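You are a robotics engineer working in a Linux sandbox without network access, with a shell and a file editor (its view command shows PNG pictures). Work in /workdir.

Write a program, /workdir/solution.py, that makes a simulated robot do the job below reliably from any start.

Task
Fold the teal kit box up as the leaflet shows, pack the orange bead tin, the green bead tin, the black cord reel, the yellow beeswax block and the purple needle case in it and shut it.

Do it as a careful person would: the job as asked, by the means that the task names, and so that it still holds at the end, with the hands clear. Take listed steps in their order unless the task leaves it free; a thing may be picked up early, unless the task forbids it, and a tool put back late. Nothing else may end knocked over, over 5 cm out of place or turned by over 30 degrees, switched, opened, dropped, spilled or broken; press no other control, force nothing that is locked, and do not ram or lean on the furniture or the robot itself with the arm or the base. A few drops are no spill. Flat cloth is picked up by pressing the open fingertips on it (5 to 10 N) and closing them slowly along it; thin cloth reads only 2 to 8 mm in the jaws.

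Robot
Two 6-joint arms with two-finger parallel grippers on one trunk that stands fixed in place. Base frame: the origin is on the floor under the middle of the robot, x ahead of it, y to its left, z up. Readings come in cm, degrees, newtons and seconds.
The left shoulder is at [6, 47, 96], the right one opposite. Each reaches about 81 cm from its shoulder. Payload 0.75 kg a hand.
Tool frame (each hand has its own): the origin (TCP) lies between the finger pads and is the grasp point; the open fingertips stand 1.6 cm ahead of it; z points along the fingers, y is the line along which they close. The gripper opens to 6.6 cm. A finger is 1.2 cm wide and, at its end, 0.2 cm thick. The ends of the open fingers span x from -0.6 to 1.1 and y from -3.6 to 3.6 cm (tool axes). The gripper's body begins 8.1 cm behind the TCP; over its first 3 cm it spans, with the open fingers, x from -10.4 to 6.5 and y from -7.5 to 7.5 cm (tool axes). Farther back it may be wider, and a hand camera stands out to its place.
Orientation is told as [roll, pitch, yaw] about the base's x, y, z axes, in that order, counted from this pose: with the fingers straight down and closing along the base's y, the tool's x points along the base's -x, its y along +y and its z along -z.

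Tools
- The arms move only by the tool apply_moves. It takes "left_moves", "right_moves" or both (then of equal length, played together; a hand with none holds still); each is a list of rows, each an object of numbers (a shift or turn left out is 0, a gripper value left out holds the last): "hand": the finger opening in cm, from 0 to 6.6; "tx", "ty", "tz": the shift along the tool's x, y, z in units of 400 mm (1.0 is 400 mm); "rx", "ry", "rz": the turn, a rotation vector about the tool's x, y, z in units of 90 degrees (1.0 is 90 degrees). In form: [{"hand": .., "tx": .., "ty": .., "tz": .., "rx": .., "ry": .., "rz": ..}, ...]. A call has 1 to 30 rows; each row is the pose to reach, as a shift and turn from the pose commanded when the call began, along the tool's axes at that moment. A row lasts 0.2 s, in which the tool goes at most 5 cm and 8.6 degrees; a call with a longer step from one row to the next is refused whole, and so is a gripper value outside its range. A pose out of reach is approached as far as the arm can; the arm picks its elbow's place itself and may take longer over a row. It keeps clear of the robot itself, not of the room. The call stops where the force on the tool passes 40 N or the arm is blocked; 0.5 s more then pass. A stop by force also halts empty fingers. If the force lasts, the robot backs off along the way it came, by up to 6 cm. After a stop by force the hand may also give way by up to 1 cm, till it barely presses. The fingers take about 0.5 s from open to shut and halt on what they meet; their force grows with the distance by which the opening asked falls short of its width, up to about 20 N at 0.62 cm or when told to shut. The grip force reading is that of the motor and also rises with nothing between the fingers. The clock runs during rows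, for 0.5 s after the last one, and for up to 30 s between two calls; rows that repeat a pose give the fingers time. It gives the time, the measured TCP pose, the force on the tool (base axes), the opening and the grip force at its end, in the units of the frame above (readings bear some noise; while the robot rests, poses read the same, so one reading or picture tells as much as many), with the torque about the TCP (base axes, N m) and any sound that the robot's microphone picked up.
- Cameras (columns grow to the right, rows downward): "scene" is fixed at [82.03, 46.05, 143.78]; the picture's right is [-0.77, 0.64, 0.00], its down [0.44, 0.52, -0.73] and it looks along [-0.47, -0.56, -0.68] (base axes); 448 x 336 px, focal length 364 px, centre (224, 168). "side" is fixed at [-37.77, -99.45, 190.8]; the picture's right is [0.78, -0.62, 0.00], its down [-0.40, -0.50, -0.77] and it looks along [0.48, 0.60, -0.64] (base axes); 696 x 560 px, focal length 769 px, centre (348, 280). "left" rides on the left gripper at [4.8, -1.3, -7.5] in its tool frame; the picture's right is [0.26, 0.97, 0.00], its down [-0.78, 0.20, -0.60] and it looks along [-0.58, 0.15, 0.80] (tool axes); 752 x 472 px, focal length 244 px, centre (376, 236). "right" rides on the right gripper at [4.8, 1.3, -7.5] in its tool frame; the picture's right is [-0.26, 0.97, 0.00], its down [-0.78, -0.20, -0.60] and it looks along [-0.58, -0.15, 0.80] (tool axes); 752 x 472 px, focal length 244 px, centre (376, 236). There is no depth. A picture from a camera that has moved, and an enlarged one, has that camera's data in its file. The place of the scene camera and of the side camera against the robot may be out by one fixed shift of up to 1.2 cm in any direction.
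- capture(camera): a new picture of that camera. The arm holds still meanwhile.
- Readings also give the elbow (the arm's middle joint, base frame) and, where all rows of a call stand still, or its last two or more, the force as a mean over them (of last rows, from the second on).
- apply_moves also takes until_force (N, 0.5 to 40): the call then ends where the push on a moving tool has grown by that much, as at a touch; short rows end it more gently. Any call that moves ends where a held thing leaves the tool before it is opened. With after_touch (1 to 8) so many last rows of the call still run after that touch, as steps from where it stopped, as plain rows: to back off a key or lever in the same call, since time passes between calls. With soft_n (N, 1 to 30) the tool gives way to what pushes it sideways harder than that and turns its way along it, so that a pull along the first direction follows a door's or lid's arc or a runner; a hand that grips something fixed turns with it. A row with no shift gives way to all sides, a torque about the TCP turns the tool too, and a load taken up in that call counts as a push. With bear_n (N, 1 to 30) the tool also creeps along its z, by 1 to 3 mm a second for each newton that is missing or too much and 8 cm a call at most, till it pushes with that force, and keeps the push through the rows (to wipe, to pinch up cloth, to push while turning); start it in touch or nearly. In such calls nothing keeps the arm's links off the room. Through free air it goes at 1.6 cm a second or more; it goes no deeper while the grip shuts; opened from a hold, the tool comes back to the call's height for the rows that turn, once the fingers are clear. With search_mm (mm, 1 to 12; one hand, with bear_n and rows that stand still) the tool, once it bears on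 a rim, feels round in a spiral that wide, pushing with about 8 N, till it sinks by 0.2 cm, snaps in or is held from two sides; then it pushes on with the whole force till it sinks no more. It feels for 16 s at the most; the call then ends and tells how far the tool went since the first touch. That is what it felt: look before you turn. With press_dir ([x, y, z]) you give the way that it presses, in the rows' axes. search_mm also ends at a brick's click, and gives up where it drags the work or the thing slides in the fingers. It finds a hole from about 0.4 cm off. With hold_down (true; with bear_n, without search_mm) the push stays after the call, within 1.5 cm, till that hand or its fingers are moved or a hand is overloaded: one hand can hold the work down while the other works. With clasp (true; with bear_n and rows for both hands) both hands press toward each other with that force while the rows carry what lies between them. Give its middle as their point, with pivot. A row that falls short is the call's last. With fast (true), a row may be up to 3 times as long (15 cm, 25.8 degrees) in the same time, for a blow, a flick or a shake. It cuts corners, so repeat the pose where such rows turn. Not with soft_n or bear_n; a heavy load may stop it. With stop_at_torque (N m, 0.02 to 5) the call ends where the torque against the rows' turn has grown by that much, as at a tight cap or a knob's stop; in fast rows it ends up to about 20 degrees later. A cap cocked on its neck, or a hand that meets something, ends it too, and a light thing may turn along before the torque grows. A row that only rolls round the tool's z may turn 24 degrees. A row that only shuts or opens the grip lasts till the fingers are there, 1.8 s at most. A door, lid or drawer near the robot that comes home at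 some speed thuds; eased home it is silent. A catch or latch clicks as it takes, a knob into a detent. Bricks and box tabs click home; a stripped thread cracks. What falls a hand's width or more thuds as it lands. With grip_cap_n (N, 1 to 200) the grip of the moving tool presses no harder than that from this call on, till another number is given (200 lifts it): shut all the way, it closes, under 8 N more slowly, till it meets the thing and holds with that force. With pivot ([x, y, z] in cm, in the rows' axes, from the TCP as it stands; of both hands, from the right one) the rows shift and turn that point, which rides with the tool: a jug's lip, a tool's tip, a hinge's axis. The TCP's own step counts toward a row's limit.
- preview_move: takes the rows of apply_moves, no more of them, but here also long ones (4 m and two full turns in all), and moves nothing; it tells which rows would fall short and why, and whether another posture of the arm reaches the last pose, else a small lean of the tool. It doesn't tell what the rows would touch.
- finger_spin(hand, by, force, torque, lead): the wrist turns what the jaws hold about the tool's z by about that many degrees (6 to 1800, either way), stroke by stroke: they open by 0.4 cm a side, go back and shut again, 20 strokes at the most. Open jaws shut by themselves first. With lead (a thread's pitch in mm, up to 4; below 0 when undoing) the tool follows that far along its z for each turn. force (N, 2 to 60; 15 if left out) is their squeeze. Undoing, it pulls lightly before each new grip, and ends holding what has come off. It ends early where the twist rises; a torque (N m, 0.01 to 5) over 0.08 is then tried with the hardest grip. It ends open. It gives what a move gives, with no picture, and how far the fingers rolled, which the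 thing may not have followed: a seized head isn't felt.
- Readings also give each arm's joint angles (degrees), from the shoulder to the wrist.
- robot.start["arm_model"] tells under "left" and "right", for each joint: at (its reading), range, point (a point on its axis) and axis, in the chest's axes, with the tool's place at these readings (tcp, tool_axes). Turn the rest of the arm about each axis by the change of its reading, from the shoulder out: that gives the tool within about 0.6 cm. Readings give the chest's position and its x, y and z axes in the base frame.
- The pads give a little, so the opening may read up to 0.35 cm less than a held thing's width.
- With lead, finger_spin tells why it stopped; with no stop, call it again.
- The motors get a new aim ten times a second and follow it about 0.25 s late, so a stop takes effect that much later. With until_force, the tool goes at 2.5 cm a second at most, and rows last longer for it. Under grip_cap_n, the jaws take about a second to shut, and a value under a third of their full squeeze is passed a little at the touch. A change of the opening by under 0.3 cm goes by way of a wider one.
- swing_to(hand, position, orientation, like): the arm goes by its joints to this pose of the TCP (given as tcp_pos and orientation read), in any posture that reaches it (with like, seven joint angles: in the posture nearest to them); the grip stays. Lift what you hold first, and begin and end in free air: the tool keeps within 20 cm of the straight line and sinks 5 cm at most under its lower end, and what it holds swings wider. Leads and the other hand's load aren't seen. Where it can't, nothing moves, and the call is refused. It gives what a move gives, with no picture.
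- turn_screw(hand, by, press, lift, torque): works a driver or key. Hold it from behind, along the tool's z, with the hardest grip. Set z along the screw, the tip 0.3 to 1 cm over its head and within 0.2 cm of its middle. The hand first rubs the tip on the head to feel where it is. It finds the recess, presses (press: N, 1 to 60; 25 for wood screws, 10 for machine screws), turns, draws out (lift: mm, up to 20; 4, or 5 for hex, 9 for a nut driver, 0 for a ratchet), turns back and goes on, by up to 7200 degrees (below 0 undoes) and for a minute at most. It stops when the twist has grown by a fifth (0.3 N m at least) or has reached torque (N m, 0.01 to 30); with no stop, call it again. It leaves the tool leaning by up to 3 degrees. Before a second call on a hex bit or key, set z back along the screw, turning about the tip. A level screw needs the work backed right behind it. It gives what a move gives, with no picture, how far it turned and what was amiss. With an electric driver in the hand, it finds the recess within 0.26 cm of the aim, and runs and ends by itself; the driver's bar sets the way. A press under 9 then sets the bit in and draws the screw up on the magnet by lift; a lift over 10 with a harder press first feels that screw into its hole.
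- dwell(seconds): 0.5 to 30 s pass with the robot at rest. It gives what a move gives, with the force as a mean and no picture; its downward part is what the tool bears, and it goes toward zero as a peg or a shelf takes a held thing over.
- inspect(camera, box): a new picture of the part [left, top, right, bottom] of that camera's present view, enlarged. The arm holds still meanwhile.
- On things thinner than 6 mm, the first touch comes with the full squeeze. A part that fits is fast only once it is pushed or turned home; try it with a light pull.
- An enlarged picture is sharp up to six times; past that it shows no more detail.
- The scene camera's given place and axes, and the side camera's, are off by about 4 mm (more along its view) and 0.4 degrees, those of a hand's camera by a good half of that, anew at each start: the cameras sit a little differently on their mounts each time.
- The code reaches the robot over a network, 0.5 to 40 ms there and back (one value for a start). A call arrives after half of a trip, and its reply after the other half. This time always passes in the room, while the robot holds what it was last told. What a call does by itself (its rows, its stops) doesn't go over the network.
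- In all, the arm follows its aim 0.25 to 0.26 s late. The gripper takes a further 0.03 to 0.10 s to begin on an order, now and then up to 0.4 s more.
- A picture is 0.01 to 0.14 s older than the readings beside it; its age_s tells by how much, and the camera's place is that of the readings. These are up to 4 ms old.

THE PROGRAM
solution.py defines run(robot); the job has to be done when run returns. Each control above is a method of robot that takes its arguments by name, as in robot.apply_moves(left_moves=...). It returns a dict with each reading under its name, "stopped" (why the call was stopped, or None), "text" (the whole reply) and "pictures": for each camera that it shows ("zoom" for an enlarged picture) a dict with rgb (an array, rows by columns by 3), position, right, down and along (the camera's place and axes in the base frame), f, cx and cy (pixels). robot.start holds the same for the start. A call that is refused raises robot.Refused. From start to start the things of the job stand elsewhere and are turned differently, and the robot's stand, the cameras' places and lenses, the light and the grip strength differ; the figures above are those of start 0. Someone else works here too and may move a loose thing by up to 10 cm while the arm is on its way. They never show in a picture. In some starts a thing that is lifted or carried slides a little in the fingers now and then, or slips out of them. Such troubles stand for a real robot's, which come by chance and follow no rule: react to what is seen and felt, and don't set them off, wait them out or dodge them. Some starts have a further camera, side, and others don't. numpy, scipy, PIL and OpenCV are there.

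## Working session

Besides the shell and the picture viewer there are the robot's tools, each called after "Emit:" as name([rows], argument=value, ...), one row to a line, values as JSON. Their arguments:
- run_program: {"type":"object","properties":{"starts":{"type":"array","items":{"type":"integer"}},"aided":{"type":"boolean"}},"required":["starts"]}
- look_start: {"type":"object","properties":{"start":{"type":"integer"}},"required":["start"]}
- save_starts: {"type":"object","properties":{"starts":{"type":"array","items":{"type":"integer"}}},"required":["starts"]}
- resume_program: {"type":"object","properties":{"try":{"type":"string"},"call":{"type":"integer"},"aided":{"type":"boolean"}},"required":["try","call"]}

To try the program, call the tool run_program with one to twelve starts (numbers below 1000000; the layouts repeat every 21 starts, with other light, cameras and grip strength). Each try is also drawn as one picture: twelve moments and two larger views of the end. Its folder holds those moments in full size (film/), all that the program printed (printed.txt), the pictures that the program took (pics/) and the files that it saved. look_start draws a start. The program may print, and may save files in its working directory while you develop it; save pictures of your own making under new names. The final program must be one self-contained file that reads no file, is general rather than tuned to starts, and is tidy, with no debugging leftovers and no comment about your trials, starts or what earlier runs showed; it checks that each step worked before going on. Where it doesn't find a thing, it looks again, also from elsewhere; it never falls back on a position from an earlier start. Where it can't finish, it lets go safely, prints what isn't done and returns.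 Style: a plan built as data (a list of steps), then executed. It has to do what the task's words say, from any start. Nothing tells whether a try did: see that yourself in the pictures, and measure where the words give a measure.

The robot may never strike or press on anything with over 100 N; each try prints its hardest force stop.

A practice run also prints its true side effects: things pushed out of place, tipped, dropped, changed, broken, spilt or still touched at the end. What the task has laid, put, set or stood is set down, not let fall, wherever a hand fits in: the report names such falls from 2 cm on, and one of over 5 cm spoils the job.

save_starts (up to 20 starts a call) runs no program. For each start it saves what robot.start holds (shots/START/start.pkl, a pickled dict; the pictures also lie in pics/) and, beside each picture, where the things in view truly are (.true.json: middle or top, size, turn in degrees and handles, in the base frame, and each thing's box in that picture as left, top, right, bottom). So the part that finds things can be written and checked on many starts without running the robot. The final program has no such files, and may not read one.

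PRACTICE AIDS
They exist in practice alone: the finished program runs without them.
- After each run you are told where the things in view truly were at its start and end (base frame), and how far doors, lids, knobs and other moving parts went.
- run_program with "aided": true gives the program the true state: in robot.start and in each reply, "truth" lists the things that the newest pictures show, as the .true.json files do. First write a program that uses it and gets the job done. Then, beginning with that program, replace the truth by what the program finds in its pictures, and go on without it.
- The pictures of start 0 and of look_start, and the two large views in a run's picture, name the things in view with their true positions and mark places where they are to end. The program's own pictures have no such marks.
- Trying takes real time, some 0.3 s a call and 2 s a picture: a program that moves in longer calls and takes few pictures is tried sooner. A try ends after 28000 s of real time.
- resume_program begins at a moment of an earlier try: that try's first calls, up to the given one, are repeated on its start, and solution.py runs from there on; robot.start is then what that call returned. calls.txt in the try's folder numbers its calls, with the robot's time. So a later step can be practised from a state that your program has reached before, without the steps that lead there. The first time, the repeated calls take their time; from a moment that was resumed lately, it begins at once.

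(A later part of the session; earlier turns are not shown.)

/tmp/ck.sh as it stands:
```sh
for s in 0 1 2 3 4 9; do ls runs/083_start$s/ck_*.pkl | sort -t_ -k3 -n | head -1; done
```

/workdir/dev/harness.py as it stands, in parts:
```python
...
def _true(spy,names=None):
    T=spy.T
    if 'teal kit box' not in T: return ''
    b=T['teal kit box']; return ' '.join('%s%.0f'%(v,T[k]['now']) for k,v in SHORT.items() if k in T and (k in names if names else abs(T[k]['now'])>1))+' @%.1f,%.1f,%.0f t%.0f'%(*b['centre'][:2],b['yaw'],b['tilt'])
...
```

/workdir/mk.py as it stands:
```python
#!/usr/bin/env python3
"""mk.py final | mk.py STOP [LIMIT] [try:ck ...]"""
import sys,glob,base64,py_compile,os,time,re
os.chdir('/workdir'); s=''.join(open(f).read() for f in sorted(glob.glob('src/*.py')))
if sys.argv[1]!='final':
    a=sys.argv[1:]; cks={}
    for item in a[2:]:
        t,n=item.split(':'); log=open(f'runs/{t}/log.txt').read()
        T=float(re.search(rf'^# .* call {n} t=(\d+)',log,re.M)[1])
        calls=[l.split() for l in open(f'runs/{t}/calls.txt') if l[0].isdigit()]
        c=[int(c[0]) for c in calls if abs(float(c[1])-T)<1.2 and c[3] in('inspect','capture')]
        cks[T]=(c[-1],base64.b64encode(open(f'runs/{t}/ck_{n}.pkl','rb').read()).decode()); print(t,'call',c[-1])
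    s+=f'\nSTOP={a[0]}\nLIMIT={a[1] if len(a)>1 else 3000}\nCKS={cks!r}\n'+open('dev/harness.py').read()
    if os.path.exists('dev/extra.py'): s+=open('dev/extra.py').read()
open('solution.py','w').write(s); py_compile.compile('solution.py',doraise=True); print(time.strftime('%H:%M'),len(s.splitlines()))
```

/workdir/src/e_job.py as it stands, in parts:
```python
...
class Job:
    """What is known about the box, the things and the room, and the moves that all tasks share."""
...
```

View /workdir/pics/m.png

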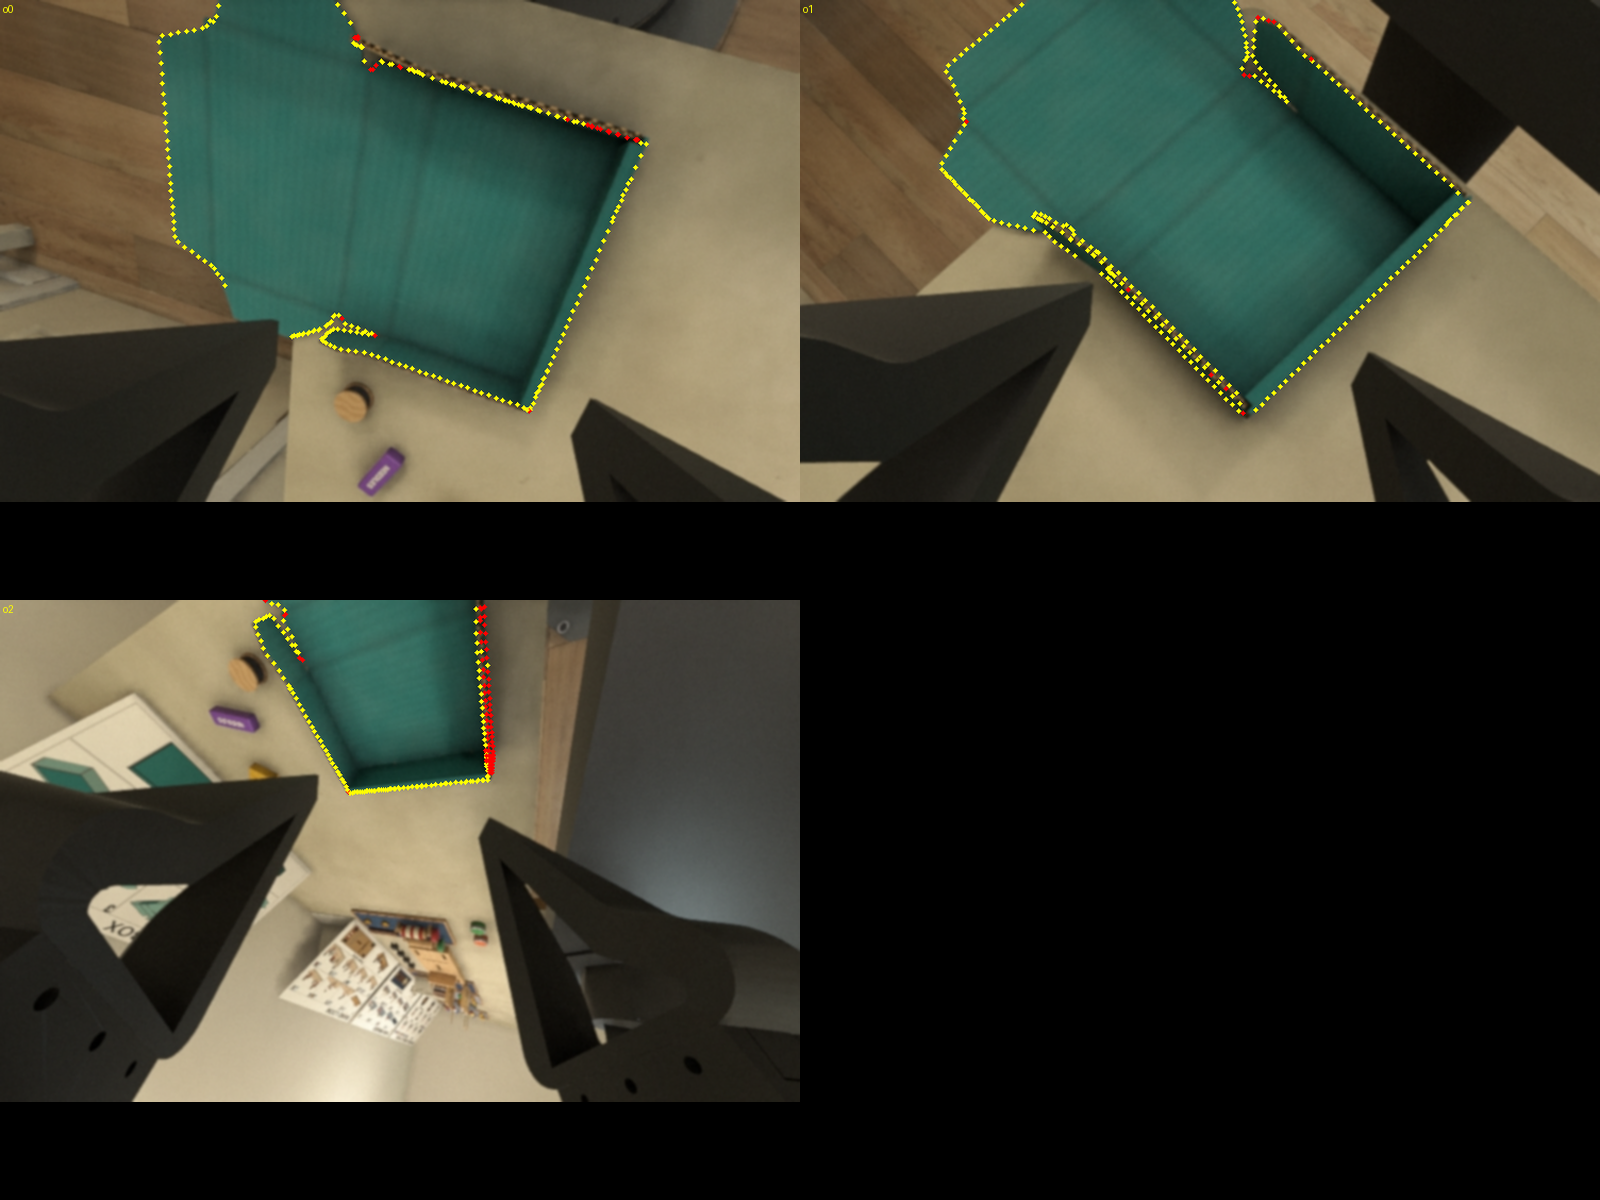

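```bash
cd /workdir && cat > dev/extra.py <<'EOF'
_n2=Job.note
def _note2(s,*v):
    if v[0] in('over','lead','pressed','raised'):
        r=s.robot.capture(camera='right'); cv2.imwrite('r%d.png'%s.robot.n,r['pictures']['right']['rgb'][::,::,::-1])
    if v[0] in('roll','upright','narrow'):
        v=(*v[:2],_true(s.robot,['left side','left front ear','right side','right front ear']).split('@')[0],*v[2:])
    if v[0] in('over','lead','home','pressed'):
        v=(*v,_true(s.robot,['left wing','left back ear','right wing','right back ear']).split('@')[0])
    _n2(s,*v)
Job.note=_note2
EOF
time python3 dev/smoke.py $(bash /tmp/ck.sh | head -2) | cut -c1-1500; ./mk.py 13 2600
```

```text
runs/083_start0/ck_42.pkl [39.  0. 15.] route [42. 14. 50.] 3.1 18.0 1|left side|left side|left side|left side|right side|right side|right side|right side|left front ear|right front ear|left back ear|right back ear|route [ 40.  14. 140.] 3.9 12.3 1|wall top|wall top|wall top|wall top|front wall|inner wall|route [52. 16. 80.] 3.4 9.9 1|left wing|left wing|left wing|left wing|right wing|right wing|right wing|right wing|route [ 56.  22. 120.] 3.0 6.6 1|flap|flap|route [34. 20.  0.] 0.9 19.8 1|back wall|yellow beeswax block|yellow beeswax block|purple needle case|purple needle case|orange bead tin|orange bead tin|green bead tin|green bead tin|black cord reel|black cord reel|lid {} {'front wall': 0.8, 'inner wall': 0.9, 'back wall': 2.8, 'lid': 0.7} calls 695 t 1370 cpu 22 

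runs/083_start1/ck_42.pkl [  31.   10. -103.] left side|left side|left side|left side|route [  40.   18. -120.] 3.6 13.8 1|right side|right side|right side|right side|left front ear|right front ear|left back ear|right back ear|route [ 40.  14. 140.] 3.2 21.6 1|aside orange bead tin 424|route [ 40.  14. 140.] 3.2 14.5 1|wall top|wall top|wall top|wall top|front wall|inner wall|route [50. 20. 90.] 3.4 8.9 1|left wing|left wing|left wing|left wing|right wing|right wing|right wing|right wing|route [ 56.  22. 120.] 3.0 5.1 1|flap|flap|route [ 36.   6. -40.] 0.8 69.8 3|aside orange bead tin 352|route [ 36.   6. -40.] 0.8 69.8 3|route [ 36.   6. -40.] 0.8 5.7 1|back wall|yellow beeswax block|purple needle case|orange bead tin|green bead tin|black cord reel|black cord reel|lid {'back wall': (-0.5, 'left'), 'lid': (-1.0, 'right')} {'front wall': 0.8, 'inner wall': 0.9, 'back wall': 3.2, 'lid': 0.8} calls 665 t 1337 cpu 23 

05:50 2151
real	0m44.897s
user	0m44.095s
sys	0m3.443s
```

Emit:
run_program(starts=[0,1,2,3,4,9,5,6,7], aided=true)

```text
start 0: the program ran to its end; ended at 1427 s after 928 calls; force stops 0; side effects: none; picture: runs/090_start0/film.png
truly, at the start (base frame, cm): teal kit box middle [37.9, 0.2, 74.1], turned 14.0 degrees; orange bead tin middle [43.3, -22.2, 75.0], turned -88.0 degrees; teal kit box inside top [37.8, 0.3, 74.3], turned 14.0 degrees; green bead tin middle [33.0, -22.5, 75.0], turned 96.0 degrees; black cord reel middle [53.1, -14.1, 75.1], turned 121.0 degrees; yellow beeswax block middle [50.8, -20.9, 74.9], turned -136.0 degrees; purple needle case middle [59.8, -14.3, 74.8], turned 33.0 degrees; teal kit box back wall middle [35.8, 8.5, 74.1], turned to -0.0 degrees (shut 90.0, open 0.0); teal kit box lid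 middle [33.8, 16.3, 74.1], turned to -0.0 degrees (shut 90.0, open 0.0); teal kit box left back ear middle [25.3, 5.7, 74.1], turned to 0.0 degrees (shut 90.0, open 0.0); teal kit box left lid wing middle [24.2, 14.1, 74.1], turned to 0.0 degrees (shut 90.0, open 0.0); teal kit box right back ear middle [46.2, 11.1, 74.1], turned to 0.0 degrees (shut 90.0, open 0.0); teal kit box left side middle [27.4, -2.5, 74.1], turned to 0.0 degrees (shut 90.0, open 0.0); teal kit box right lid wing middle [43.2, 19.0, 74.1], turned to 0.0 degrees (shut 90.0, open 0.0); teal kit box right side middle [48.4, 2.8, 74.1], turned to 0.0 degrees (shut 90.0, open 0.0); teal kit box lid flap middle [31.9, 23.6, 74.1], turned to 0.0 degrees (shut 90.0, open 0.0)
truly, at the end (base frame, cm): teal kit box middle [33.6, 19.2, 74.1], turned 2.0 degrees; orange bead tin middle [29.4, 21.3, 75.3], turned -27.0 degrees; teal kit box inside top [33.6, 19.4, 74.3], turned 2.0 degrees; green bead tin middle [37.7, 21.3, 75.3], turned 160.0 degrees; black cord reel middle [33.2, 21.5, 75.4], turned 126.0 degrees; yellow beeswax block middle [30.0, 17.2, 75.2], turned -179.0 degrees; purple needle case middle [36.2, 17.1, 75.1], turned 2.0 degrees; teal kit box lid flap middle [33.4, 27.3, 90.1], turned to 62.0 degrees (shut 90.0, open 0.0); teal kit box wall top middle [33.7, 13.1, 78.4], turned to 94.0 degrees (shut 90.0, open 0.0); teal kit box right lid wing middle [41.4, 27.2, 83.7], turned to 96.7 degrees (shut 90.0, open 0.0); teal kit box front wall middle [33.7, 12.8, 76.3], turned to 89.3 degrees (shut 90.0, open 0.0); teal kit box inner wall middle [33.7, 13.5, 76.3], turned to 85.1 degrees (shut 90.0, open 0.0); teal kit box lid middle [33.3, 28.6, 83.4], turned to 38.3 degrees (shut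 90.0, open 0.0); teal kit box left lid wing middle [25.4, 26.8, 83.7], turned to 99.6 degrees (shut 90.0, open 0.0); teal kit box left front ear middle [27.8, 13.0, 76.3], turned to 89.5 degrees (shut 90.0, open 0.0); teal kit box right side middle [42.2, 19.5, 76.3], turned to 89.8 degrees (shut 90.0, open 0.0)
truly, parts that move: teal kit box back wall turns from 90 (shut) to 0 (open) degrees: -0 at the start, -0.2 to 66.8 on the way, 50 at the end; teal kit box lid turns from 90 (shut) to 0 (open) degrees: -0 at the start, -0.6 to 67.6 on the way, 38.3 at the end; teal kit box left back ear turns from 90 (shut) to 0 (open) degrees: 0 at the start, -27.9 to 145 on the way, 86.5 at the end; teal kit box left lid wing turns from 90 (shut) to 0 (open) degrees: 0 at the start, 0 to 172 on the way, 99.6 at the end; teal kit box right back ear turns from 90 (shut) to 0 (open) degrees: 0 at the start, -26.1 to 143.8 on the way, 86.5 at the end; teal kit box left side turns from 90 (shut) to 0 (open) degrees: 0 at the start, 0 to 146.6 on the way, 89.8 at the end; teal kit box right lid wing turns from 90 (shut) to 0 (open) degrees: 0 at the start, 0 to 172 on the way, 96.7 at the end; teal kit box right side turns from 90 (shut) to 0 (open) degrees: 0 at the start, 0 to 146 on the way, 89.8 at the end
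LS23 LS48 LS69 LS82 RS19 LS86 RS37 RS68 RS81 LF81 RF82 LB87 RB85 WT8 WT26 WT63 FW34 IW96 LW6 LW62 LW100 RW35 RW67 RW97 FL33 FL54 BW41 yellow- yellow+ purple- purple+ orange- orange+ green- green+ black- black+ ! LID37 ! LID43 ! LID39 ! LID45 TROUBLE the lid doesn't stay as it should | calls 928 t 1427 real 1341 cpu 40

start 1: the program ran to its end; ended at 1578 s after 933 calls; force stops 1, the hardest at 40 N; side effects: none; picture: runs/090_start1/film.png
truly, at the start (base frame, cm): teal kit box middle [31.9, 10.4, 74.1], turned -104.0 degrees; orange bead tin middle [30.4, -9.5, 75.0], turned -111.0 degrees; teal kit box inside top [32.1, 10.3, 74.3], turned -104.0 degrees; green bead tin middle [55.3, -7.0, 75.0], turned -37.0 degrees; black cord reel middle [32.2, -19.2, 75.1], turned 147.0 degrees; yellow beeswax block middle [44.5, -14.8, 74.9], turned 66.0 degrees; purple needle case middle [53.3, -18.5, 74.8], turned -16.0 degrees; teal kit box left side middle [34.5, 20.9, 74.1], turned to 0.0 degrees (shut 90.0, open 0.0); teal kit box back wall middle [40.3, 8.4, 74.1], turned to -0.0 degrees (shut 90.0, open 0.0); teal kit box front wall middle [23.6, 12.4, 74.1], turned to -0.0 degrees (shut 90.0, open 0.0); teal kit box left back ear middle [42.7, 18.9, 74.1], turned to 0.0 degrees (shut 90.0, open 0.0); teal kit box wall top middle [21.2, 13.0, 74.1], turned to -0.0 degrees (shut 90.0, open 0.0); teal kit box left front ear middle [25.9, 22.9, 74.1], turned to -0.0 degrees (shut 90.0, open 0.0); teal kit box right side middle [29.4, -0.2, 74.1], turned to 0.0 degrees (shut 90.0, open 0.0); teal kit box inner wall middle [18.8, 13.5, 74.1], turned to -0.0 degrees (shut 90.0, open 0.0); teal kit box right back ear middle [37.7,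 -2.1, 74.1], turned to 0.0 degrees (shut 90.0, open 0.0)
truly, at the end (base frame, cm): teal kit box middle [38.8, 7.2, 74.1], turned -37.0 degrees; orange bead tin middle [36.7, 11.8, 75.3], turned -96.0 degrees; teal kit box inside top [38.9, 7.3, 74.3], turned -37.0 degrees; green bead tin middle [43.0, 5.5, 75.3], turned -32.0 degrees; black cord reel middle [40.1, 9.2, 75.4], turned 168.0 degrees; yellow beeswax block middle [34.6, 7.8, 75.2], turned -38.0 degrees; purple needle case middle [39.7, 3.3, 75.1], turned 142.0 degrees; teal kit box lid flap middle [43.2, 13.0, 89.6], turned to 76.6 degrees (shut 90.0, open 0.0); teal kit box lid middle [44.3, 14.4, 83.3], turned to 41.5 degrees (shut 90.0, open 0.0); teal kit box right lid wing middle [49.7, 8.3, 83.6], turned to 94.1 degrees (shut 90.0, open 0.0); teal kit box left lid wing middle [36.9, 18.0, 83.6], turned to 94.7 degrees (shut 90.0, open 0.0); teal kit box back wall middle [43.5, 13.4, 75.8], turned to 49.7 degrees (shut 90.0, open 0.0); teal kit box right back ear middle [47.5, 8.4, 76.3], turned to 86.7 degrees (shut 90.0, open 0.0); teal kit box left back ear middle [37.6, 15.9, 76.3], turned to 87.0 degrees (shut 90.0, open 0.0); red warp roller middle [47.6, 44.0, 77.0], turned -90.0 degrees; brass thumb nut middle [57.7, 44.3, 75.4], turned 90.0 degrees
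truly, parts that move: teal kit box left side turns from 90 (shut) to 0 (open) degrees: 0 at the start, 0 to 145.3 on the way, 90.2 at the end; teal kit box back wall turns from 90 (shut) to 0 (open) degrees: -0 at the start, -0.3 to 49.9 on the way, 49.7 at the end; teal kit box front wall turns from 90 (shut) to 0 (open) degrees: -0 at the start, -0.4 to 93.5 on the way, 89.4 at the end; teal kit box left back ear turns from 90 (shut) to 0 (open) degrees: 0 at the start, -25.1 to 147.3 on the way, 87 at the end; teal kit box wall top turns from 90 (shut) to 0 (open) degrees: -0 at the start, -0.1 to 98 on the way, 81.7 at the end; teal kit box left front ear turns from 90 (shut) to 0 (open) degrees: -0 at the start, -25.1 to 141.8 on the way, 89.5 at the end; teal kit box right side turns from 90 (shut) to 0 (open) degrees: 0 at the start, 0 to 142.9 on the way, 90 at the end; teal kit box inner wall turns from 90 (shut) to 0 (open) degrees: -0 at the start, -1.8 to 108.7 on the way, 97.3 at the end
LS25 LS67 LS83 RS21 RS69 RS81 RS82 ! LF78 RF89 LB87 RB85 WT3 WT23 WT27 WT27 WT23 WT25 WT22 WT27 WT47 FW28 IW96 LW35 LW68 LW100 RW37 RW68 RW97 FL31 FL54 BW40 yellow- yellow+ purple+ orange+ green+ black- black+ ! LID45 ! LID43 ! LID43 ! LID43 TROUBLE the lid doesn't stay as it should | calls 933 t 1578 real 1381 cpu 37

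start 2: the program ran to its end; ended at 1562 s after 998 calls; force stops 4, the hardest at 44 N; side effects: none; picture: runs/090_start2/film.png
truly, at the start (base frame, cm): teal kit box middle [54.6, 20.0, 74.1], turned -4.0 degrees; orange bead tin middle [29.2, 11.8, 75.0], turned -96.0 degrees; teal kit box inside top [54.6, 20.1, 74.3], turned -4.0 degrees; green bead tin middle [53.6, -4.0, 75.0], turned -1.0 degrees; black cord reel middle [39.8, 2.6, 75.1], turned -77.0 degrees; yellow beeswax block middle [33.5, -2.6, 74.9], turned 101.0 degrees; purple needle case middle [43.0, -4.3, 74.8], turned 33.0 degrees; teal kit box left front ear middle [43.2, 11.9, 74.1], turned to -0.0 degrees (shut 90.0, open 0.0); teal kit box inner wall middle [53.6, 6.5, 74.1], turned to 0.0 degrees (shut 90.0, open 0.0); teal kit box left side middle [43.8, 20.7, 74.1], turned to 0.0 degrees (shut 90.0, open 0.0); teal kit box wall top middle [53.8, 8.9, 74.1], turned to 0.0 degrees (shut 90.0, open 0.0); teal kit box left back ear middle [44.4, 29.2, 74.1], turned to 0.0 degrees (shut 90.0, open 0.0); teal kit box front wall middle [54.0, 11.4, 74.1], turned to -0.0 degrees (shut 90.0, open 0.0); teal kit box left lid wing middle [46.0, 37.5, 74.1], turned to 0.0 degrees (shut 90.0, open 0.0); teal kit box back wall middle [55.1, 28.5, 74.1], turned to -0.0 degrees (shut 90.0, open 0.0); teal kit box right front ear middle [64.7, 10.4, 74.1], turned to -0.0 degrees (shut 90.0, open 0.0)
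truly, at the end (base frame, cm): teal kit box middle [35.0, 14.9, 74.1], turned -8.0 degrees; orange bead tin middle [28.3, -4.8, 75.0], turned -100.0 degrees; teal kit box inside top [35.0, 15.0, 74.3], turned -8.0 degrees; green bead tin middle [53.6, -4.0, 75.0], turned -1.0 degrees; black cord reel middle [39.8, 2.5, 75.1], turned -77.0 degrees; yellow beeswax block middle [31.1, 13.3, 75.2], turned 170.0 degrees; purple needle case middle [30.4, 2.8, 74.8], turned 51.0 degrees; teal kit box lid flap middle [37.5, 33.1, 86.6], turned to 47.5 degrees (shut 90.0, open 0.0); teal kit box left lid wing middle [28.9, 29.0, 82.3], turned to 98.8 degrees (shut 90.0, open 0.0); teal kit box lid middle [36.9, 28.8, 80.9], turned to 1.5 degrees (shut 90.0, open 0.0); teal kit box right lid wing middle [44.8, 26.9, 82.3], turned to 94.8 degrees (shut 90.0, open 0.0); teal kit box left back ear middle [29.7, 22.0, 76.3], turned to 84.4 degrees (shut 90.0, open 0.0); teal kit box wall top middle [34.2, 8.8, 78.5], turned to 82.6 degrees (shut 90.0, open 0.0); teal kit box back wall middle [36.1, 22.8, 75.6], turned to 40.6 degrees (shut 90.0, open 0.0); teal kit box left side middle [26.4, 16.0, 76.3], turned to 88.8 degrees (shut 90.0, open 0.0); teal kit box right back ear middle [42.0, 20.1, 76.3], turned to 88.0 degrees (shut 90.0, open 0.0)
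truly, parts that move: teal kit box left front ear turns from 90 (shut) to 0 (open) degrees: -0 at the start, -28 to 137.2 on the way, 89.5 at the end; teal kit box inner wall turns from 90 (shut) to 0 (open) degrees: 0 at the start, -4.2 to 108.3 on the way, 96.4 at the end; teal kit box left side turns from 90 (shut) to 0 (open) degrees: 0 at the start, -0.6 to 146.5 on the way, 88.8 at the end; teal kit box wall top turns from 90 (shut) to 0 (open) degrees: 0 at the start, 0 to 115.1 on the way, 82.6 at the end; teal kit box left back ear turns from 90 (shut) to 0 (open) degrees: 0 at the start, -28 to 137.5 on the way, 84.4 at the end; teal kit box front wall turns from 90 (shut) to 0 (open) degrees: -0 at the start, -0.1 to 94.6 on the way, 89.4 at the end; teal kit box left lid wing turns from 90 (shut) to 0 (open) degrees: 0 at the start, 0 to 172 on the way, 98.8 at the end; teal kit box back wall turns from 90 (shut) to 0 (open) degrees: -0 at the start, -0.2 to 41.8 on the way, 40.6 at the end
! LS-1 ! LS-1 LS28 LS67 LS79 LS85 RS26 RS68 RS78 RS80 ! LF70 LF76 RF82 LB80 LB80 LB80 RB88 ! WT8 WT24 WT58 FW30 IW96 LW37 LW68 LW99 RW57 RW94 FL33 FL54 BW42 yellow+ purple- ! purple- ! purple- ! purple- ! purple- ! purple- ! purple- TROUBLE the purple needle case doesn't stay as it should | calls 998 t 1562 real 1311 cpu 56

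start 3: the program ran to its end; ended at 1521 s after 1009 calls; force stops 3, the hardest at 40 N; side effects: none; picture: runs/090_start3/film.png
truly, at the start (base frame, cm): teal kit box middle [35.6, 11.0, 74.1], turned -89.0 degrees; orange bead tin middle [34.8, -16.9, 75.0], turned -18.0 degrees; teal kit box inside top [35.8, 11.0, 74.3], turned -89.0 degrees; green bead tin middle [42.7, -15.4, 75.0], turned -104.0 degrees; black cord reel middle [27.5, -23.8, 75.1], turned -6.0 degrees; yellow beeswax block middle [47.7, -5.3, 74.9], turned -157.0 degrees; purple needle case middle [58.3, -11.0, 74.8], turned -4.0 degrees; teal kit box right side middle [35.8, 0.2, 74.1], turned to 0.0 degrees (shut 90.0, open 0.0); teal kit box front wall middle [27.1, 10.8, 74.1], turned to -0.0 degrees (shut 90.0, open 0.0); teal kit box wall top middle [24.6, 10.8, 74.1], turned to -0.0 degrees (shut 90.0, open 0.0); teal kit box right front ear middle [27.1, 0.0, 74.1], turned to -0.0 degrees (shut 90.0, open 0.0); teal kit box back wall middle [44.2, 11.2, 74.1], turned to -0.0 degrees (shut 90.0, open 0.0); teal kit box inner wall middle [22.1, 10.7, 74.1], turned to 0.0 degrees (shut 90.0, open 0.0); teal kit box right back ear middle [44.3, 0.4, 74.1], turned to 0.0 degrees (shut 90.0, open 0.0); teal kit box left side middle [35.4, 21.8, 74.1], turned to 0.0 degrees (shut 90.0, open 0.0); teal kit box left front ear middle [26.7, 21.6, 74.1], turned to -0.0 degrees (shut 90.0, open 0.0)
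truly, at the end (base frame, cm): teal kit box middle [33.8, 16.3, 74.1], turned 1.0 degrees; orange bead tin middle [29.4, 17.6, 75.3], turned -27.0 degrees; teal kit box inside top [33.8, 16.5, 74.3], turned 1.0 degrees; green bead tin middle [38.0, 17.5, 75.3], turned -90.0 degrees; black cord reel middle [33.6, 18.8, 75.4], turned 37.0 degrees; yellow beeswax block middle [29.7, 13.8, 75.2], turned -179.0 degrees; purple needle case middle [36.7, 14.1, 75.1], turned 180.0 degrees; teal kit box lid flap middle [33.7, 24.3, 90.0], turned to 66.4 degrees (shut 90.0, open 0.0); teal kit box left lid wing middle [25.8, 24.0, 83.7], turned to 99.9 degrees (shut 90.0, open 0.0); teal kit box lid middle [33.7, 25.7, 83.4], turned to 38.3 degrees (shut 90.0, open 0.0); teal kit box right lid wing middle [41.7, 24.2, 83.7], turned to 96.6 degrees (shut 90.0, open 0.0); teal kit box wall top middle [33.9, 10.2, 78.4], turned to 93.9 degrees (shut 90.0, open 0.0); teal kit box left side middle [25.3, 16.2, 76.3], turned to 91.7 degrees (shut 90.0, open 0.0); teal kit box left back ear middle [27.6, 22.4, 76.2], turned to 88.1 degrees (shut 90.0, open 0.0); teal kit box left front ear middle [28.0, 10.1, 76.2], turned to 89.6 degrees (shut 90.0, open 0.0); teal kit box inner wall middle [33.9, 10.6, 76.3], turned to 85.2 degrees (shut 90.0, open 0.0)
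truly, parts that move: teal kit box right side turns from 90 (shut) to 0 (open) degrees: 0 at the start, 0 to 144.5 on the way, 91.7 at the end; teal kit box front wall turns from 90 (shut) to 0 (open) degrees: -0 at the start, -0.8 to 94 on the way, 89.4 at the end; teal kit box wall top turns from 90 (shut) to 0 (open) degrees: -0 at the start, -0.1 to 111.8 on the way, 93.9 at the end; teal kit box right front ear turns from 90 (shut) to 0 (open) degrees: -0 at the start, -22.5 to 140.1 on the way, 89.6 at the end; teal kit box back wall turns from 90 (shut) to 0 (open) degrees: -0 at the start, -0.2 to 68.9 on the way, 50.1 at the end; teal kit box inner wall turns from 90 (shut) to 0 (open) degrees: 0 at the start, -3.6 to 106.4 on the way, 85.2 at the end; teal kit box right back ear turns from 90 (shut) to 0 (open) degrees: 0 at the start, -22.5 to 146.5 on the way, 88.1 at the end; teal kit box left side turns from 90 (shut) to 0 (open) degrees: 0 at the start, 0 to 146.6 on the way, 91.7 at the end
LS26 LS68 LS84 RS20 RS24 RS68 ! RS83 RF78 LB86 RB86 LF74 WT12 WT21 ! WT25 WT56 FW31 IW96 LW7 LW61 LW101 RW35 RW69 RW98 FL33 FL54 BW39 yellow- yellow- yellow- yellow- yellow- yellow+ purple- purple+ orange+ green+ black- black+ ! LID43 ! LID40 ! LID40 ! LID35 TROUBLE the lid doesn't stay as it should | calls 1009 t 1521 real 1375 cpu 36

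start 4: the program ran to its end; ended at 1206 s after 703 calls; force stops 3, the hardest at 49 N; side effects: none; picture: runs/090_start4/film.png
truly, at the start (base frame, cm): teal kit box middle [38.5, 36.5, 74.1], turned -134.0 degrees; orange bead tin middle [29.8, 1.4, 75.0], turned 157.0 degrees; teal kit box inside top [38.7, 36.4, 74.3], turned -134.0 degrees; green bead tin middle [28.3, 9.5, 75.0], turned -92.0 degrees; black cord reel middle [48.3, -4.1, 75.1], turned -46.0 degrees; yellow beeswax block middle [39.0, 2.6, 74.9], turned 6.0 degrees; purple needle case middle [55.3, -0.4, 74.8], turned -23.0 degrees; teal kit box right side middle [31.0, 28.8, 74.1], turned to 0.0 degrees (shut 90.0, open 0.0); teal kit box right back ear middle [37.1, 22.9, 74.1], turned to 0.0 degrees (shut 90.0, open 0.0); teal kit box back wall middle [44.7, 30.6, 74.1], turned to -0.0 degrees (shut 90.0, open 0.0); teal kit box right front ear middle [24.7, 34.9, 74.1], turned to -0.0 degrees (shut 90.0, open 0.0); teal kit box front wall middle [32.4, 42.5, 74.1], turned to -0.0 degrees (shut 90.0, open 0.0); teal kit box wall top middle [30.6, 44.2, 74.1], turned to -0.0 degrees (shut 90.0, open 0.0); teal kit box inner wall middle [28.8, 45.9, 74.1], turned to -0.0 degrees (shut 90.0, open 0.0); teal kit box right lid wing middle [43.8, 17.7, 74.1], turned to 0.0 degrees (shut 90.0, open 0.0); teal kit box lid middle [50.5, 24.9, 74.1], turned to -0.0 degrees (shut 90.0, open 0.0)
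truly, at the end (base frame, cm): teal kit box middle [35.3, 11.4, 74.2], turned -12.0 degrees; orange bead tin middle [33.9, 0.7, 75.0], turned 158.0 degrees; teal kit box inside top [35.4, 11.6, 74.3], turned -12.0 degrees; green bead tin middle [51.3, 13.3, 75.0], turned -99.0 degrees; black cord reel middle [48.3, -4.1, 75.1], turned -46.0 degrees; yellow beeswax block middle [58.6, 8.2, 74.9], turned -45.0 degrees; purple needle case middle [55.3, -0.4, 74.8], turned -23.0 degrees; teal kit box lid flap middle [39.1, 28.6, 87.2], turned to 49.3 degrees (shut 90.0, open 0.0); teal kit box right lid wing middle [45.9, 22.3, 82.4], turned to 97.0 degrees (shut 90.0, open 0.0); teal kit box lid middle [38.3, 24.9, 81.1], turned to 11.4 degrees (shut 90.0, open 0.0); teal kit box left lid wing middle [30.3, 25.7, 82.4], turned to 99.1 degrees (shut 90.0, open 0.0); teal kit box right back ear middle [42.8, 16.2, 76.3], turned to 85.3 degrees (shut 90.0, open 0.0); teal kit box back wall middle [37.1, 19.4, 75.4], turned to 36.6 degrees (shut 90.0, open 0.0); teal kit box right side middle [43.8, 9.6, 76.3], turned to 89.8 degrees (shut 90.0, open 0.0); teal kit box left back ear middle [30.6, 18.9, 76.3], turned to 85.1 degrees (shut 90.0, open 0.0); red warp roller middle [47.6, 59.0, 77.0], turned -90.0 degrees
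truly, parts that move: teal kit box right side turns from 90 (shut) to 0 (open) degrees: 0 at the start, 0 to 144.1 on the way, 89.8 at the end; teal kit box right back ear turns from 90 (shut) to 0 (open) degrees: 0 at the start, -22.5 to 144.6 on the way, 85.3 at the end; teal kit box back wall turns from 90 (shut) to 0 (open) degrees: -0 at the start, -0.7 to 36.6 on the way, 36.6 at the end; teal kit box right front ear turns from 90 (shut) to 0 (open) degrees: -0 at the start, -22.5 to 140 on the way, 89.5 at the end; teal kit box front wall turns from 90 (shut) to 0 (open) degrees: -0 at the start, -2.7 to 95.1 on the way, 89.3 at the end; teal kit box wall top turns from 90 (shut) to 0 (open) degrees: -0 at the start, -0 to 118.4 on the way, 95.3 at the end; teal kit box inner wall turns from 90 (shut) to 0 (open) degrees: -0 at the start, -3.5 to 110.3 on the way, 83.7 at the end; teal kit box right lid wing turns from 90 (shut) to 0 (open) degrees: 0 at the start, 0 to 172 on the way, 97 at the end
RS29 RS68 RS82 LS30 LS68 LS82 LF78 RF77 LB84 RB86 WT4 WT18 WT20 WT41 WT62 FW34 ! IW5 ! IW59 IW96 LW7 LW65 LW99 RW54 RW68 RW97 ! FL-0 FL57 BW28 BW31 BW32 BW33 TROUBLE the back wall doesn't stay as it should | calls 703 t 1206 real 1061 cpu 33

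start 9: the program ran to its end; ended at 1574 s after 952 calls; force stops 0; side effects: none; picture: runs/090_start9/film.png
truly, at the start (base frame, cm): teal kit box middle [37.9, 7.4, 74.1], turned -82.0 degrees; orange bead tin middle [39.0, -19.6, 75.0], turned 92.0 degrees; teal kit box inside top [38.1, 7.4, 74.3], turned -82.0 degrees; green bead tin middle [28.4, -14.0, 75.0], turned 93.0 degrees; black cord reel middle [47.0, -20.6, 75.1], turned -157.0 degrees; yellow beeswax block middle [52.5, -11.2, 74.9], turned -32.0 degrees; purple needle case middle [38.1, -11.8, 74.8], turned -72.0 degrees; teal kit box front wall middle [29.4, 6.2, 74.1], turned to -0.0 degrees (shut 90.0, open 0.0); teal kit box wall top middle [27.0, 5.8, 74.1], turned to -0.0 degrees (shut 90.0, open 0.0); teal kit box right side middle [39.4, -3.4, 74.1], turned to 0.0 degrees (shut 90.0, open 0.0); teal kit box inner wall middle [24.5, 5.5, 74.1], turned to 0.0 degrees (shut 90.0, open 0.0); teal kit box right front ear middle [30.7, -4.5, 74.1], turned to -0.0 degrees (shut 90.0, open 0.0); teal kit box back wall middle [46.4, 8.5, 74.1], turned to -0.0 degrees (shut 90.0, open 0.0); teal kit box left side middle [36.4, 18.1, 74.1], turned to 0.0 degrees (shut 90.0, open 0.0); teal kit box left front ear middle [27.7, 16.8, 74.1], turned to -0.0 degrees (shut 90.0, open 0.0); teal kit box right back ear middle [47.8, -2.2, 74.1], turned to 0.0 degrees (shut 90.0, open 0.0)
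truly, at the end (base frame, cm): teal kit box middle [34.0, 16.7, 74.1], turned -1.0 degrees; orange bead tin middle [30.2, 17.5, 75.3], turned 96.0 degrees; teal kit box inside top [34.0, 16.9, 74.3], turned -1.0 degrees; green bead tin middle [38.1, 18.3, 75.3], turned 154.0 degrees; black cord reel middle [33.8, 18.9, 75.4], turned -126.0 degrees; yellow beeswax block middle [30.6, 14.1, 75.2], turned -4.0 degrees; purple needle case middle [37.0, 14.1, 75.1], turned -1.0 degrees; teal kit box lid flap middle [34.1, 23.3, 89.8], turned to 65.5 degrees (shut 90.0, open 0.0); teal kit box left lid wing middle [26.2, 23.9, 83.5], turned to 98.1 degrees (shut 90.0, open 0.0); teal kit box lid middle [34.2, 25.4, 83.4], turned to 44.0 degrees (shut 90.0, open 0.0); teal kit box right lid wing middle [42.2, 23.6, 83.5], turned to 93.5 degrees (shut 90.0, open 0.0); teal kit box wall top middle [33.9, 10.6, 78.4], turned to 94.5 degrees (shut 90.0, open 0.0); teal kit box left side middle [25.4, 16.9, 76.3], turned to 91.7 degrees (shut 90.0, open 0.0); teal kit box left back ear middle [28.0, 23.0, 76.2], turned to 88.1 degrees (shut 90.0, open 0.0); teal kit box left front ear middle [28.0, 10.7, 76.2], turned to 89.6 degrees (shut 90.0, open 0.0); teal kit box back wall middle [34.1, 24.5, 75.8], turned to 50.8 degrees (shut 90.0, open 0.0)
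truly, parts that move: teal kit box front wall turns from 90 (shut) to 0 (open) degrees: -0 at the start, -0.2 to 94 on the way, 89.4 at the end; teal kit box wall top turns from 90 (shut) to 0 (open) degrees: -0 at the start, -0.1 to 116.2 on the way, 94.5 at the end; teal kit box right side turns from 90 (shut) to 0 (open) degrees: 0 at the start, 0 to 141.7 on the way, 89.7 at the end; teal kit box inner wall turns from 90 (shut) to 0 (open) degrees: 0 at the start, -4.2 to 109 on the way, 84.5 at the end; teal kit box right front ear turns from 90 (shut) to 0 (open) degrees: -0 at the start, -16.5 to 143.2 on the way, 89.5 at the end; teal kit box back wall turns from 90 (shut) to 0 (open) degrees: -0 at the start, -0.2 to 57.8 on the way, 50.8 at the end; teal kit box left side turns from 90 (shut) to 0 (open) degrees: 0 at the start, 0 to 138.2 on the way, 91.7 at the end; teal kit box left front ear turns from 90 (shut) to 0 (open) degrees: -0 at the start, -8.5 to 138.5 on the way, 89.6 at the end
LS28 LS68 LS78 LS80 RS31 RS68 RS79 RS83 LF77 RF79 LB83 RB87 LB83 WT10 WT16 WT35 WT61 FW28 IW96 LW38 LW68 LW99 RW40 RW69 RW98 FL35 FL54 BW40 yellow- ! yellow- yellow- yellow+ purple+ orange+ green+ black- black+ ! LID38 ! LID41 ! LID45 ! LID48 TROUBLE the lid doesn't stay as it should | calls 952 t 1574 real 1435 cpu 41

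start 5: the program ran to its end; ended at 1171 s after 631 calls; force stops 2, the hardest at 48 N; side effects: none; picture: runs/090_start5/film.png
truly, at the start (base frame, cm): teal kit box middle [32.5, 8.8, 74.1], turned -62.0 degrees; orange bead tin middle [37.0, -17.2, 75.0], turned -82.0 degrees; teal kit box inside top [32.7, 8.9, 74.3], turned -62.0 degrees; green bead tin middle [37.1, -9.6, 75.0], turned 110.0 degrees; black cord reel middle [29.6, -15.2, 75.1], turned -127.0 degrees; yellow beeswax block middle [43.7, -10.1, 74.9], turned -125.0 degrees; purple needle case middle [52.0, -6.6, 74.8], turned 171.0 degrees; teal kit box front wall middle [25.0, 4.7, 74.1], turned to -0.0 degrees (shut 90.0, open 0.0); teal kit box wall top middle [22.8, 3.5, 74.1], turned to -0.0 degrees (shut 90.0, open 0.0); teal kit box inner wall middle [20.7, 2.4, 74.1], turned to -0.0 degrees (shut 90.0, open 0.0); teal kit box left front ear middle [19.7, 14.1, 74.1], turned to -0.0 degrees (shut 90.0, open 0.0); teal kit box left side middle [27.4, 18.3, 74.1], turned to 0.0 degrees (shut 90.0, open 0.0); teal kit box right front ear middle [30.0, -4.9, 74.1], turned to -0.0 degrees (shut 90.0, open 0.0); teal kit box right side middle [37.7, -0.7, 74.1], turned to 0.0 degrees (shut 90.0, open 0.0); teal kit box back wall middle [40.1, 12.9, 74.1], turned to -0.0 degrees (shut 90.0, open 0.0); teal kit box left back ear middle [34.9, 22.3, 74.1], turned to 0.0 degrees (shut 90.0, open 0.0)
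truly, at the end (base frame, cm): teal kit box middle [37.1, 8.5, 74.1], turned -41.0 degrees; orange bead tin middle [37.0, -17.2, 75.0], turned -82.0 degrees; teal kit box inside top [37.2, 8.7, 74.3], turned -41.0 degrees; green bead tin middle [37.1, -9.6, 75.0], turned 110.0 degrees; black cord reel middle [31.2, -5.1, 75.1], turned -131.0 degrees; yellow beeswax block middle [43.7, -10.1, 74.9], turned -125.0 degrees; purple needle case middle [52.0, -6.6, 74.8], turned 171.0 degrees; teal kit box lid flap middle [48.5, 21.6, 85.9], turned to 41.8 degrees (shut 90.0, open 0.0); teal kit box lid middle [46.4, 19.2, 79.5], turned to 47.8 degrees (shut 90.0, open 0.0); teal kit box left lid wing middle [39.7, 23.6, 80.6], turned to 99.5 degrees (shut 90.0, open 0.0); teal kit box right lid wing middle [51.7, 13.1, 80.6], turned to 96.5 degrees (shut 90.0, open 0.0); teal kit box back wall middle [42.8, 15.0, 74.4], turned to 6.5 degrees (shut 90.0, open 0.0); teal kit box left back ear middle [36.6, 17.4, 76.3], turned to 83.0 degrees (shut 90.0, open 0.0); teal kit box right back ear middle [46.1, 9.3, 76.3], turned to 79.8 degrees (shut 90.0, open 0.0); red warp roller middle [47.6, 49.0, 77.0], turned -90.0 degrees; brass thumb nut middle [57.7, 49.3, 75.4], turned 90.0 degrees
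truly, parts that move: teal kit box front wall turns from 90 (shut) to 0 (open) degrees: -0 at the start, -0.3 to 93.8 on the way, 89.3 at the end; teal kit box wall top turns from 90 (shut) to 0 (open) degrees: -0 at the start, -0.1 to 121.5 on the way, 94.1 at the end; teal kit box inner wall turns from 90 (shut) to 0 (open) degrees: -0 at the start, -3.6 to 107.6 on the way, 85 at the end; teal kit box left front ear turns from 90 (shut) to 0 (open) degrees: -0 at the start, -23.2 to 142 on the way, 89.5 at the end; teal kit box left side turns from 90 (shut) to 0 (open) degrees: 0 at the start, 0 to 144.4 on the way, 89.8 at the end; teal kit box right front ear turns from 90 (shut) to 0 (open) degrees: -0 at the start, -23 to 140.4 on the way, 89.5 at the end; teal kit box right side turns from 90 (shut) to 0 (open) degrees: 0 at the start, 0 to 144.3 on the way, 89.7 at the end; teal kit box back wall turns from 90 (shut) to 0 (open) degrees: -0 at the start, -0.3 to 6.5 on the way, 6.5 at the end
LS19 LS68 LS82 RS21 RS54 RS68 RS83 LF78 RF76 LB84 RB80 RB80 RB80 WT5 ! WT11 WT34 WT63 FW24 IW96 LW34 LW69 LW101 ! RW5 RW40 RW69 RW98 FL36 FL55 BW2 BW3 BW5 BW5 TROUBLE the back wall doesn't stay as it should | calls 631 t 1171 real 1005 cpu 33

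start 6: the program ran to its end; ended at 1506 s after 957 calls; force stops 3, the hardest at 41 N; side effects: none; picture: runs/090_start6/film.png
truly, at the start (base frame, cm): teal kit box middle [31.4, 16.9, 74.1], turned -77.0 degrees; orange bead tin middle [27.1, -2.8, 75.0], turned 76.0 degrees; teal kit box inside top [31.6, 17.0, 74.3], turned -77.0 degrees; green bead tin middle [58.4, -7.3, 75.0], turned -67.0 degrees; black cord reel middle [35.0, -1.8, 75.1], turned 0.0 degrees; yellow beeswax block middle [49.3, 0.8, 74.9], turned -68.0 degrees; purple needle case middle [49.7, -5.7, 74.8], turned -168.0 degrees; teal kit box right front ear middle [25.3, 4.4, 74.1], turned to -0.0 degrees (shut 90.0, open 0.0); teal kit box right side middle [33.9, 6.4, 74.1], turned to 0.0 degrees (shut 90.0, open 0.0); teal kit box right back ear middle [42.2, 8.4, 74.1], turned to 0.0 degrees (shut 90.0, open 0.0); teal kit box front wall middle [23.0, 14.9, 74.1], turned to -0.0 degrees (shut 90.0, open 0.0); teal kit box back wall middle [39.7, 18.9, 74.1], turned to -0.0 degrees (shut 90.0, open 0.0); teal kit box left side middle [28.9, 27.4, 74.1], turned to 0.0 degrees (shut 90.0, open 0.0); teal kit box wall top middle [20.6, 14.4, 74.1], turned to -0.0 degrees (shut 90.0, open 0.0); teal kit box inner wall middle [18.2, 13.8, 74.1], turned to -0.0 degrees (shut 90.0, open 0.0); teal kit box left front ear middle [20.3, 25.4, 74.1], turned to -0.0 degrees (shut 90.0, open 0.0)
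truly, at the end (base frame, cm): teal kit box middle [36.0, 16.4, 74.1], turned 3.0 degrees; orange bead tin middle [31.9, 17.5, 75.3], turned -107.0 degrees; teal kit box inside top [36.0, 16.6, 74.3], turned 3.0 degrees; green bead tin middle [40.1, 18.1, 75.3], turned -57.0 degrees; black cord reel middle [35.6, 18.8, 75.4], turned -50.0 degrees; yellow beeswax block middle [32.3, 14.0, 75.2], turned 3.0 degrees; purple needle case middle [38.7, 14.3, 75.1], turned -177.0 degrees; teal kit box lid flap middle [35.7, 23.2, 90.0], turned to 59.1 degrees (shut 90.0, open 0.0); teal kit box right lid wing middle [43.6, 23.9, 83.5], turned to 97.1 degrees (shut 90.0, open 0.0); teal kit box lid middle [35.6, 25.1, 83.4], turned to 43.6 degrees (shut 90.0, open 0.0); teal kit box left lid wing middle [27.5, 23.1, 83.5], turned to 92.8 degrees (shut 90.0, open 0.0); teal kit box right back ear middle [41.8, 22.9, 76.2], turned to 88.1 degrees (shut 90.0, open 0.0); teal kit box back wall middle [35.6, 24.2, 75.8], turned to 50.6 degrees (shut 90.0, open 0.0); teal kit box right side middle [44.6, 16.9, 76.3], turned to 91.8 degrees (shut 90.0, open 0.0); teal kit box left back ear middle [29.6, 22.3, 76.2], turned to 88.1 degrees (shut 90.0, open 0.0); teal kit box wall top middle [36.3, 10.3, 78.4], turned to 94.9 degrees (shut 90.0, open 0.0)
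truly, parts that move: teal kit box right front ear turns from 90 (shut) to 0 (open) degrees: -0 at the start, -17.6 to 136.7 on the way, 89.6 at the end; teal kit box right side turns from 90 (shut) to 0 (open) degrees: 0 at the start, 0 to 142.1 on the way, 91.8 at the end; teal kit box right back ear turns from 90 (shut) to 0 (open) degrees: 0 at the start, -17.6 to 144 on the way, 88.1 at the end; teal kit box front wall turns from 90 (shut) to 0 (open) degrees: -0 at the start, -0.1 to 96.6 on the way, 89.4 at the end; teal kit box back wall turns from 90 (shut) to 0 (open) degrees: -0 at the start, -0.4 to 65 on the way, 50.6 at the end; teal kit box left side turns from 90 (shut) to 0 (open) degrees: 0 at the start, 0 to 146.6 on the way, 91.8 at the end; teal kit box wall top turns from 90 (shut) to 0 (open) degrees: -0 at the start, -0 to 118.2 on the way, 94.9 at the end; teal kit box inner wall turns from 90 (shut) to 0 (open) degrees: -0 at the start, -2.5 to 109.6 on the way, 84.2 at the end
RS27 RS69 RS81 RS82 LS31 LS67 LS83 LF76 RF75 LB86 RB86 WT2 ! WT10 WT31 WT59 FW29 ! IW40 IW96 LW58 LW98 RW37 RW68 RW98 FL54 LB87 RB86 BW40 yellow+ purple- purple+ orange+ green- green+ ! black- black+ ! LID36 ! LID41 ! LID46 ! LID46 TROUBLE the lid doesn't stay as it should | calls 957 t 1506 real 1329 cpu 42

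start 7: the program ran to its end; ended at 1494 s after 899 calls; force stops 2, the hardest at 49 N; side effects: none; picture: runs/090_start7/film.png
truly, at the start (base frame, cm): teal kit box middle [50.3, 28.5, 74.1], turned 75.0 degrees; orange bead tin middle [44.3, 11.1, 75.0], turned -147.0 degrees; teal kit box inside top [50.2, 28.5, 74.3], turned 75.0 degrees; green bead tin middle [57.3, -2.7, 75.0], turned 27.0 degrees; black cord reel middle [39.3, 1.5, 75.1], turned -9.0 degrees; yellow beeswax block middle [42.0, -4.3, 74.9], turned -70.0 degrees; purple needle case middle [29.5, 1.0, 74.8], turned -76.0 degrees; teal kit box left lid wing middle [31.5, 23.4, 74.1], turned to 0.0 degrees (shut 90.0, open 0.0); teal kit box left back ear middle [39.3, 20.2, 74.1], turned to 0.0 degrees (shut 90.0, open 0.0); teal kit box lid middle [34.2, 32.8, 74.1], turned to 0.0 degrees (shut 90.0, open 0.0); teal kit box back wall middle [42.0, 30.7, 74.1], turned to -0.0 degrees (shut 90.0, open 0.0); teal kit box lid flap middle [26.9, 34.7, 74.1], turned to 0.0 degrees (shut 90.0, open 0.0); teal kit box left side middle [47.6, 18.0, 74.1], turned to 0.0 degrees (shut 90.0, open 0.0); teal kit box right lid wing middle [36.5, 42.3, 74.1], turned to 0.0 degrees (shut 90.0, open 0.0); teal kit box right back ear middle [44.9, 41.1, 74.1], turned to 0.0 degrees (shut 90.0, open 0.0); teal kit box right side middle [53.1, 39.0, 74.1], turned to 0.0 degrees (shut 90.0, open 0.0)
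truly, at the end (base frame, cm): teal kit box middle [34.4, 15.9, 74.1], turned -1.0 degrees; orange bead tin middle [30.2, 18.9, 75.3], turned -94.0 degrees; teal kit box inside top [34.4, 16.0, 74.3], turned -1.0 degrees; green bead tin middle [38.6, 17.7, 75.3], turned 69.0 degrees; black cord reel middle [34.3, 18.7, 75.4], turned 7.0 degrees; yellow beeswax block middle [30.4, 14.3, 75.2], turned -2.0 degrees; purple needle case middle [37.4, 13.8, 75.1], turned -1.0 degrees; teal kit box right back ear middle [40.8, 21.9, 76.3], turned to 89.3 degrees (shut 90.0, open 0.0); teal kit box right lid wing middle [42.4, 16.2, 76.5], turned to 97.7 degrees (shut 90.0, open 0.0); teal kit box right side middle [43.1, 15.7, 76.3], turned to 89.8 degrees (shut 90.0, open 0.0); teal kit box back wall middle [34.6, 22.4, 76.3], turned to 87.3 degrees (shut 90.0, open 0.0); teal kit box lid middle [34.4, 16.6, 78.1], turned to 95.8 degrees (shut 90.0, open 0.0); teal kit box right front ear middle [40.3, 9.7, 76.3], turned to 89.5 degrees (shut 90.0, open 0.0); teal kit box wall top middle [34.3, 9.8, 78.4], turned to 92.7 degrees (shut 90.0, open 0.0); teal kit box left back ear middle [28.3, 22.1, 76.3], turned to 89.3 degrees (shut 90.0, open 0.0); teal kit box lid flap middle [34.3, 10.6, 76.1], turned to 83.6 degrees (shut 90.0, open 0.0)
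truly, parts that move: teal kit box left lid wing turns from 90 (shut) to 0 (open) degrees: 0 at the start, 0 to 172 on the way, 99 at the end; teal kit box left back ear turns from 90 (shut) to 0 (open) degrees: 0 at the start, -24 to 142.6 on the way, 89.3 at the end; teal kit box lid turns from 90 (shut) to 0 (open) degrees: 0 at the start, -0.3 to 95.9 on the way, 95.8 at the end; teal kit box back wall turns from 90 (shut) to 0 (open) degrees: -0 at the start, -0.5 to 87.3 on the way, 87.3 at the end; teal kit box lid flap turns from 90 (shut) to 0 (open) degrees: 0 at the start, 0 to 136.2 on the way, 83.6 at the end; teal kit box left side turns from 90 (shut) to 0 (open) degrees: 0 at the start, 0 to 144.5 on the way, 89.8 at the end; teal kit box right lid wing turns from 90 (shut) to 0 (open) degrees: 0 at the start, 0 to 172 on the way, 97.7 at the end; teal kit box right back ear turns from 90 (shut) to 0 (open) degrees: 0 at the start, -22.4 to 145.5 on the way, 89.3 at the end
LS20 LS68 LS81 LS85 ! RS19 RS68 RS64 RS85 LF80 RF77 LB85 RB86 WT9 WT25 WT29 WT24 WT37 WT68 ! FW-1 FW35 IW71 IW96 LW33 LW68 LW99 RW37 RW68 RW98 ! FL1 FL35 FL54 BW36 yellow+ purple+ orange+ green+ black+ LID91 | calls 899 t 1494 real 1358 cpu 39
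```

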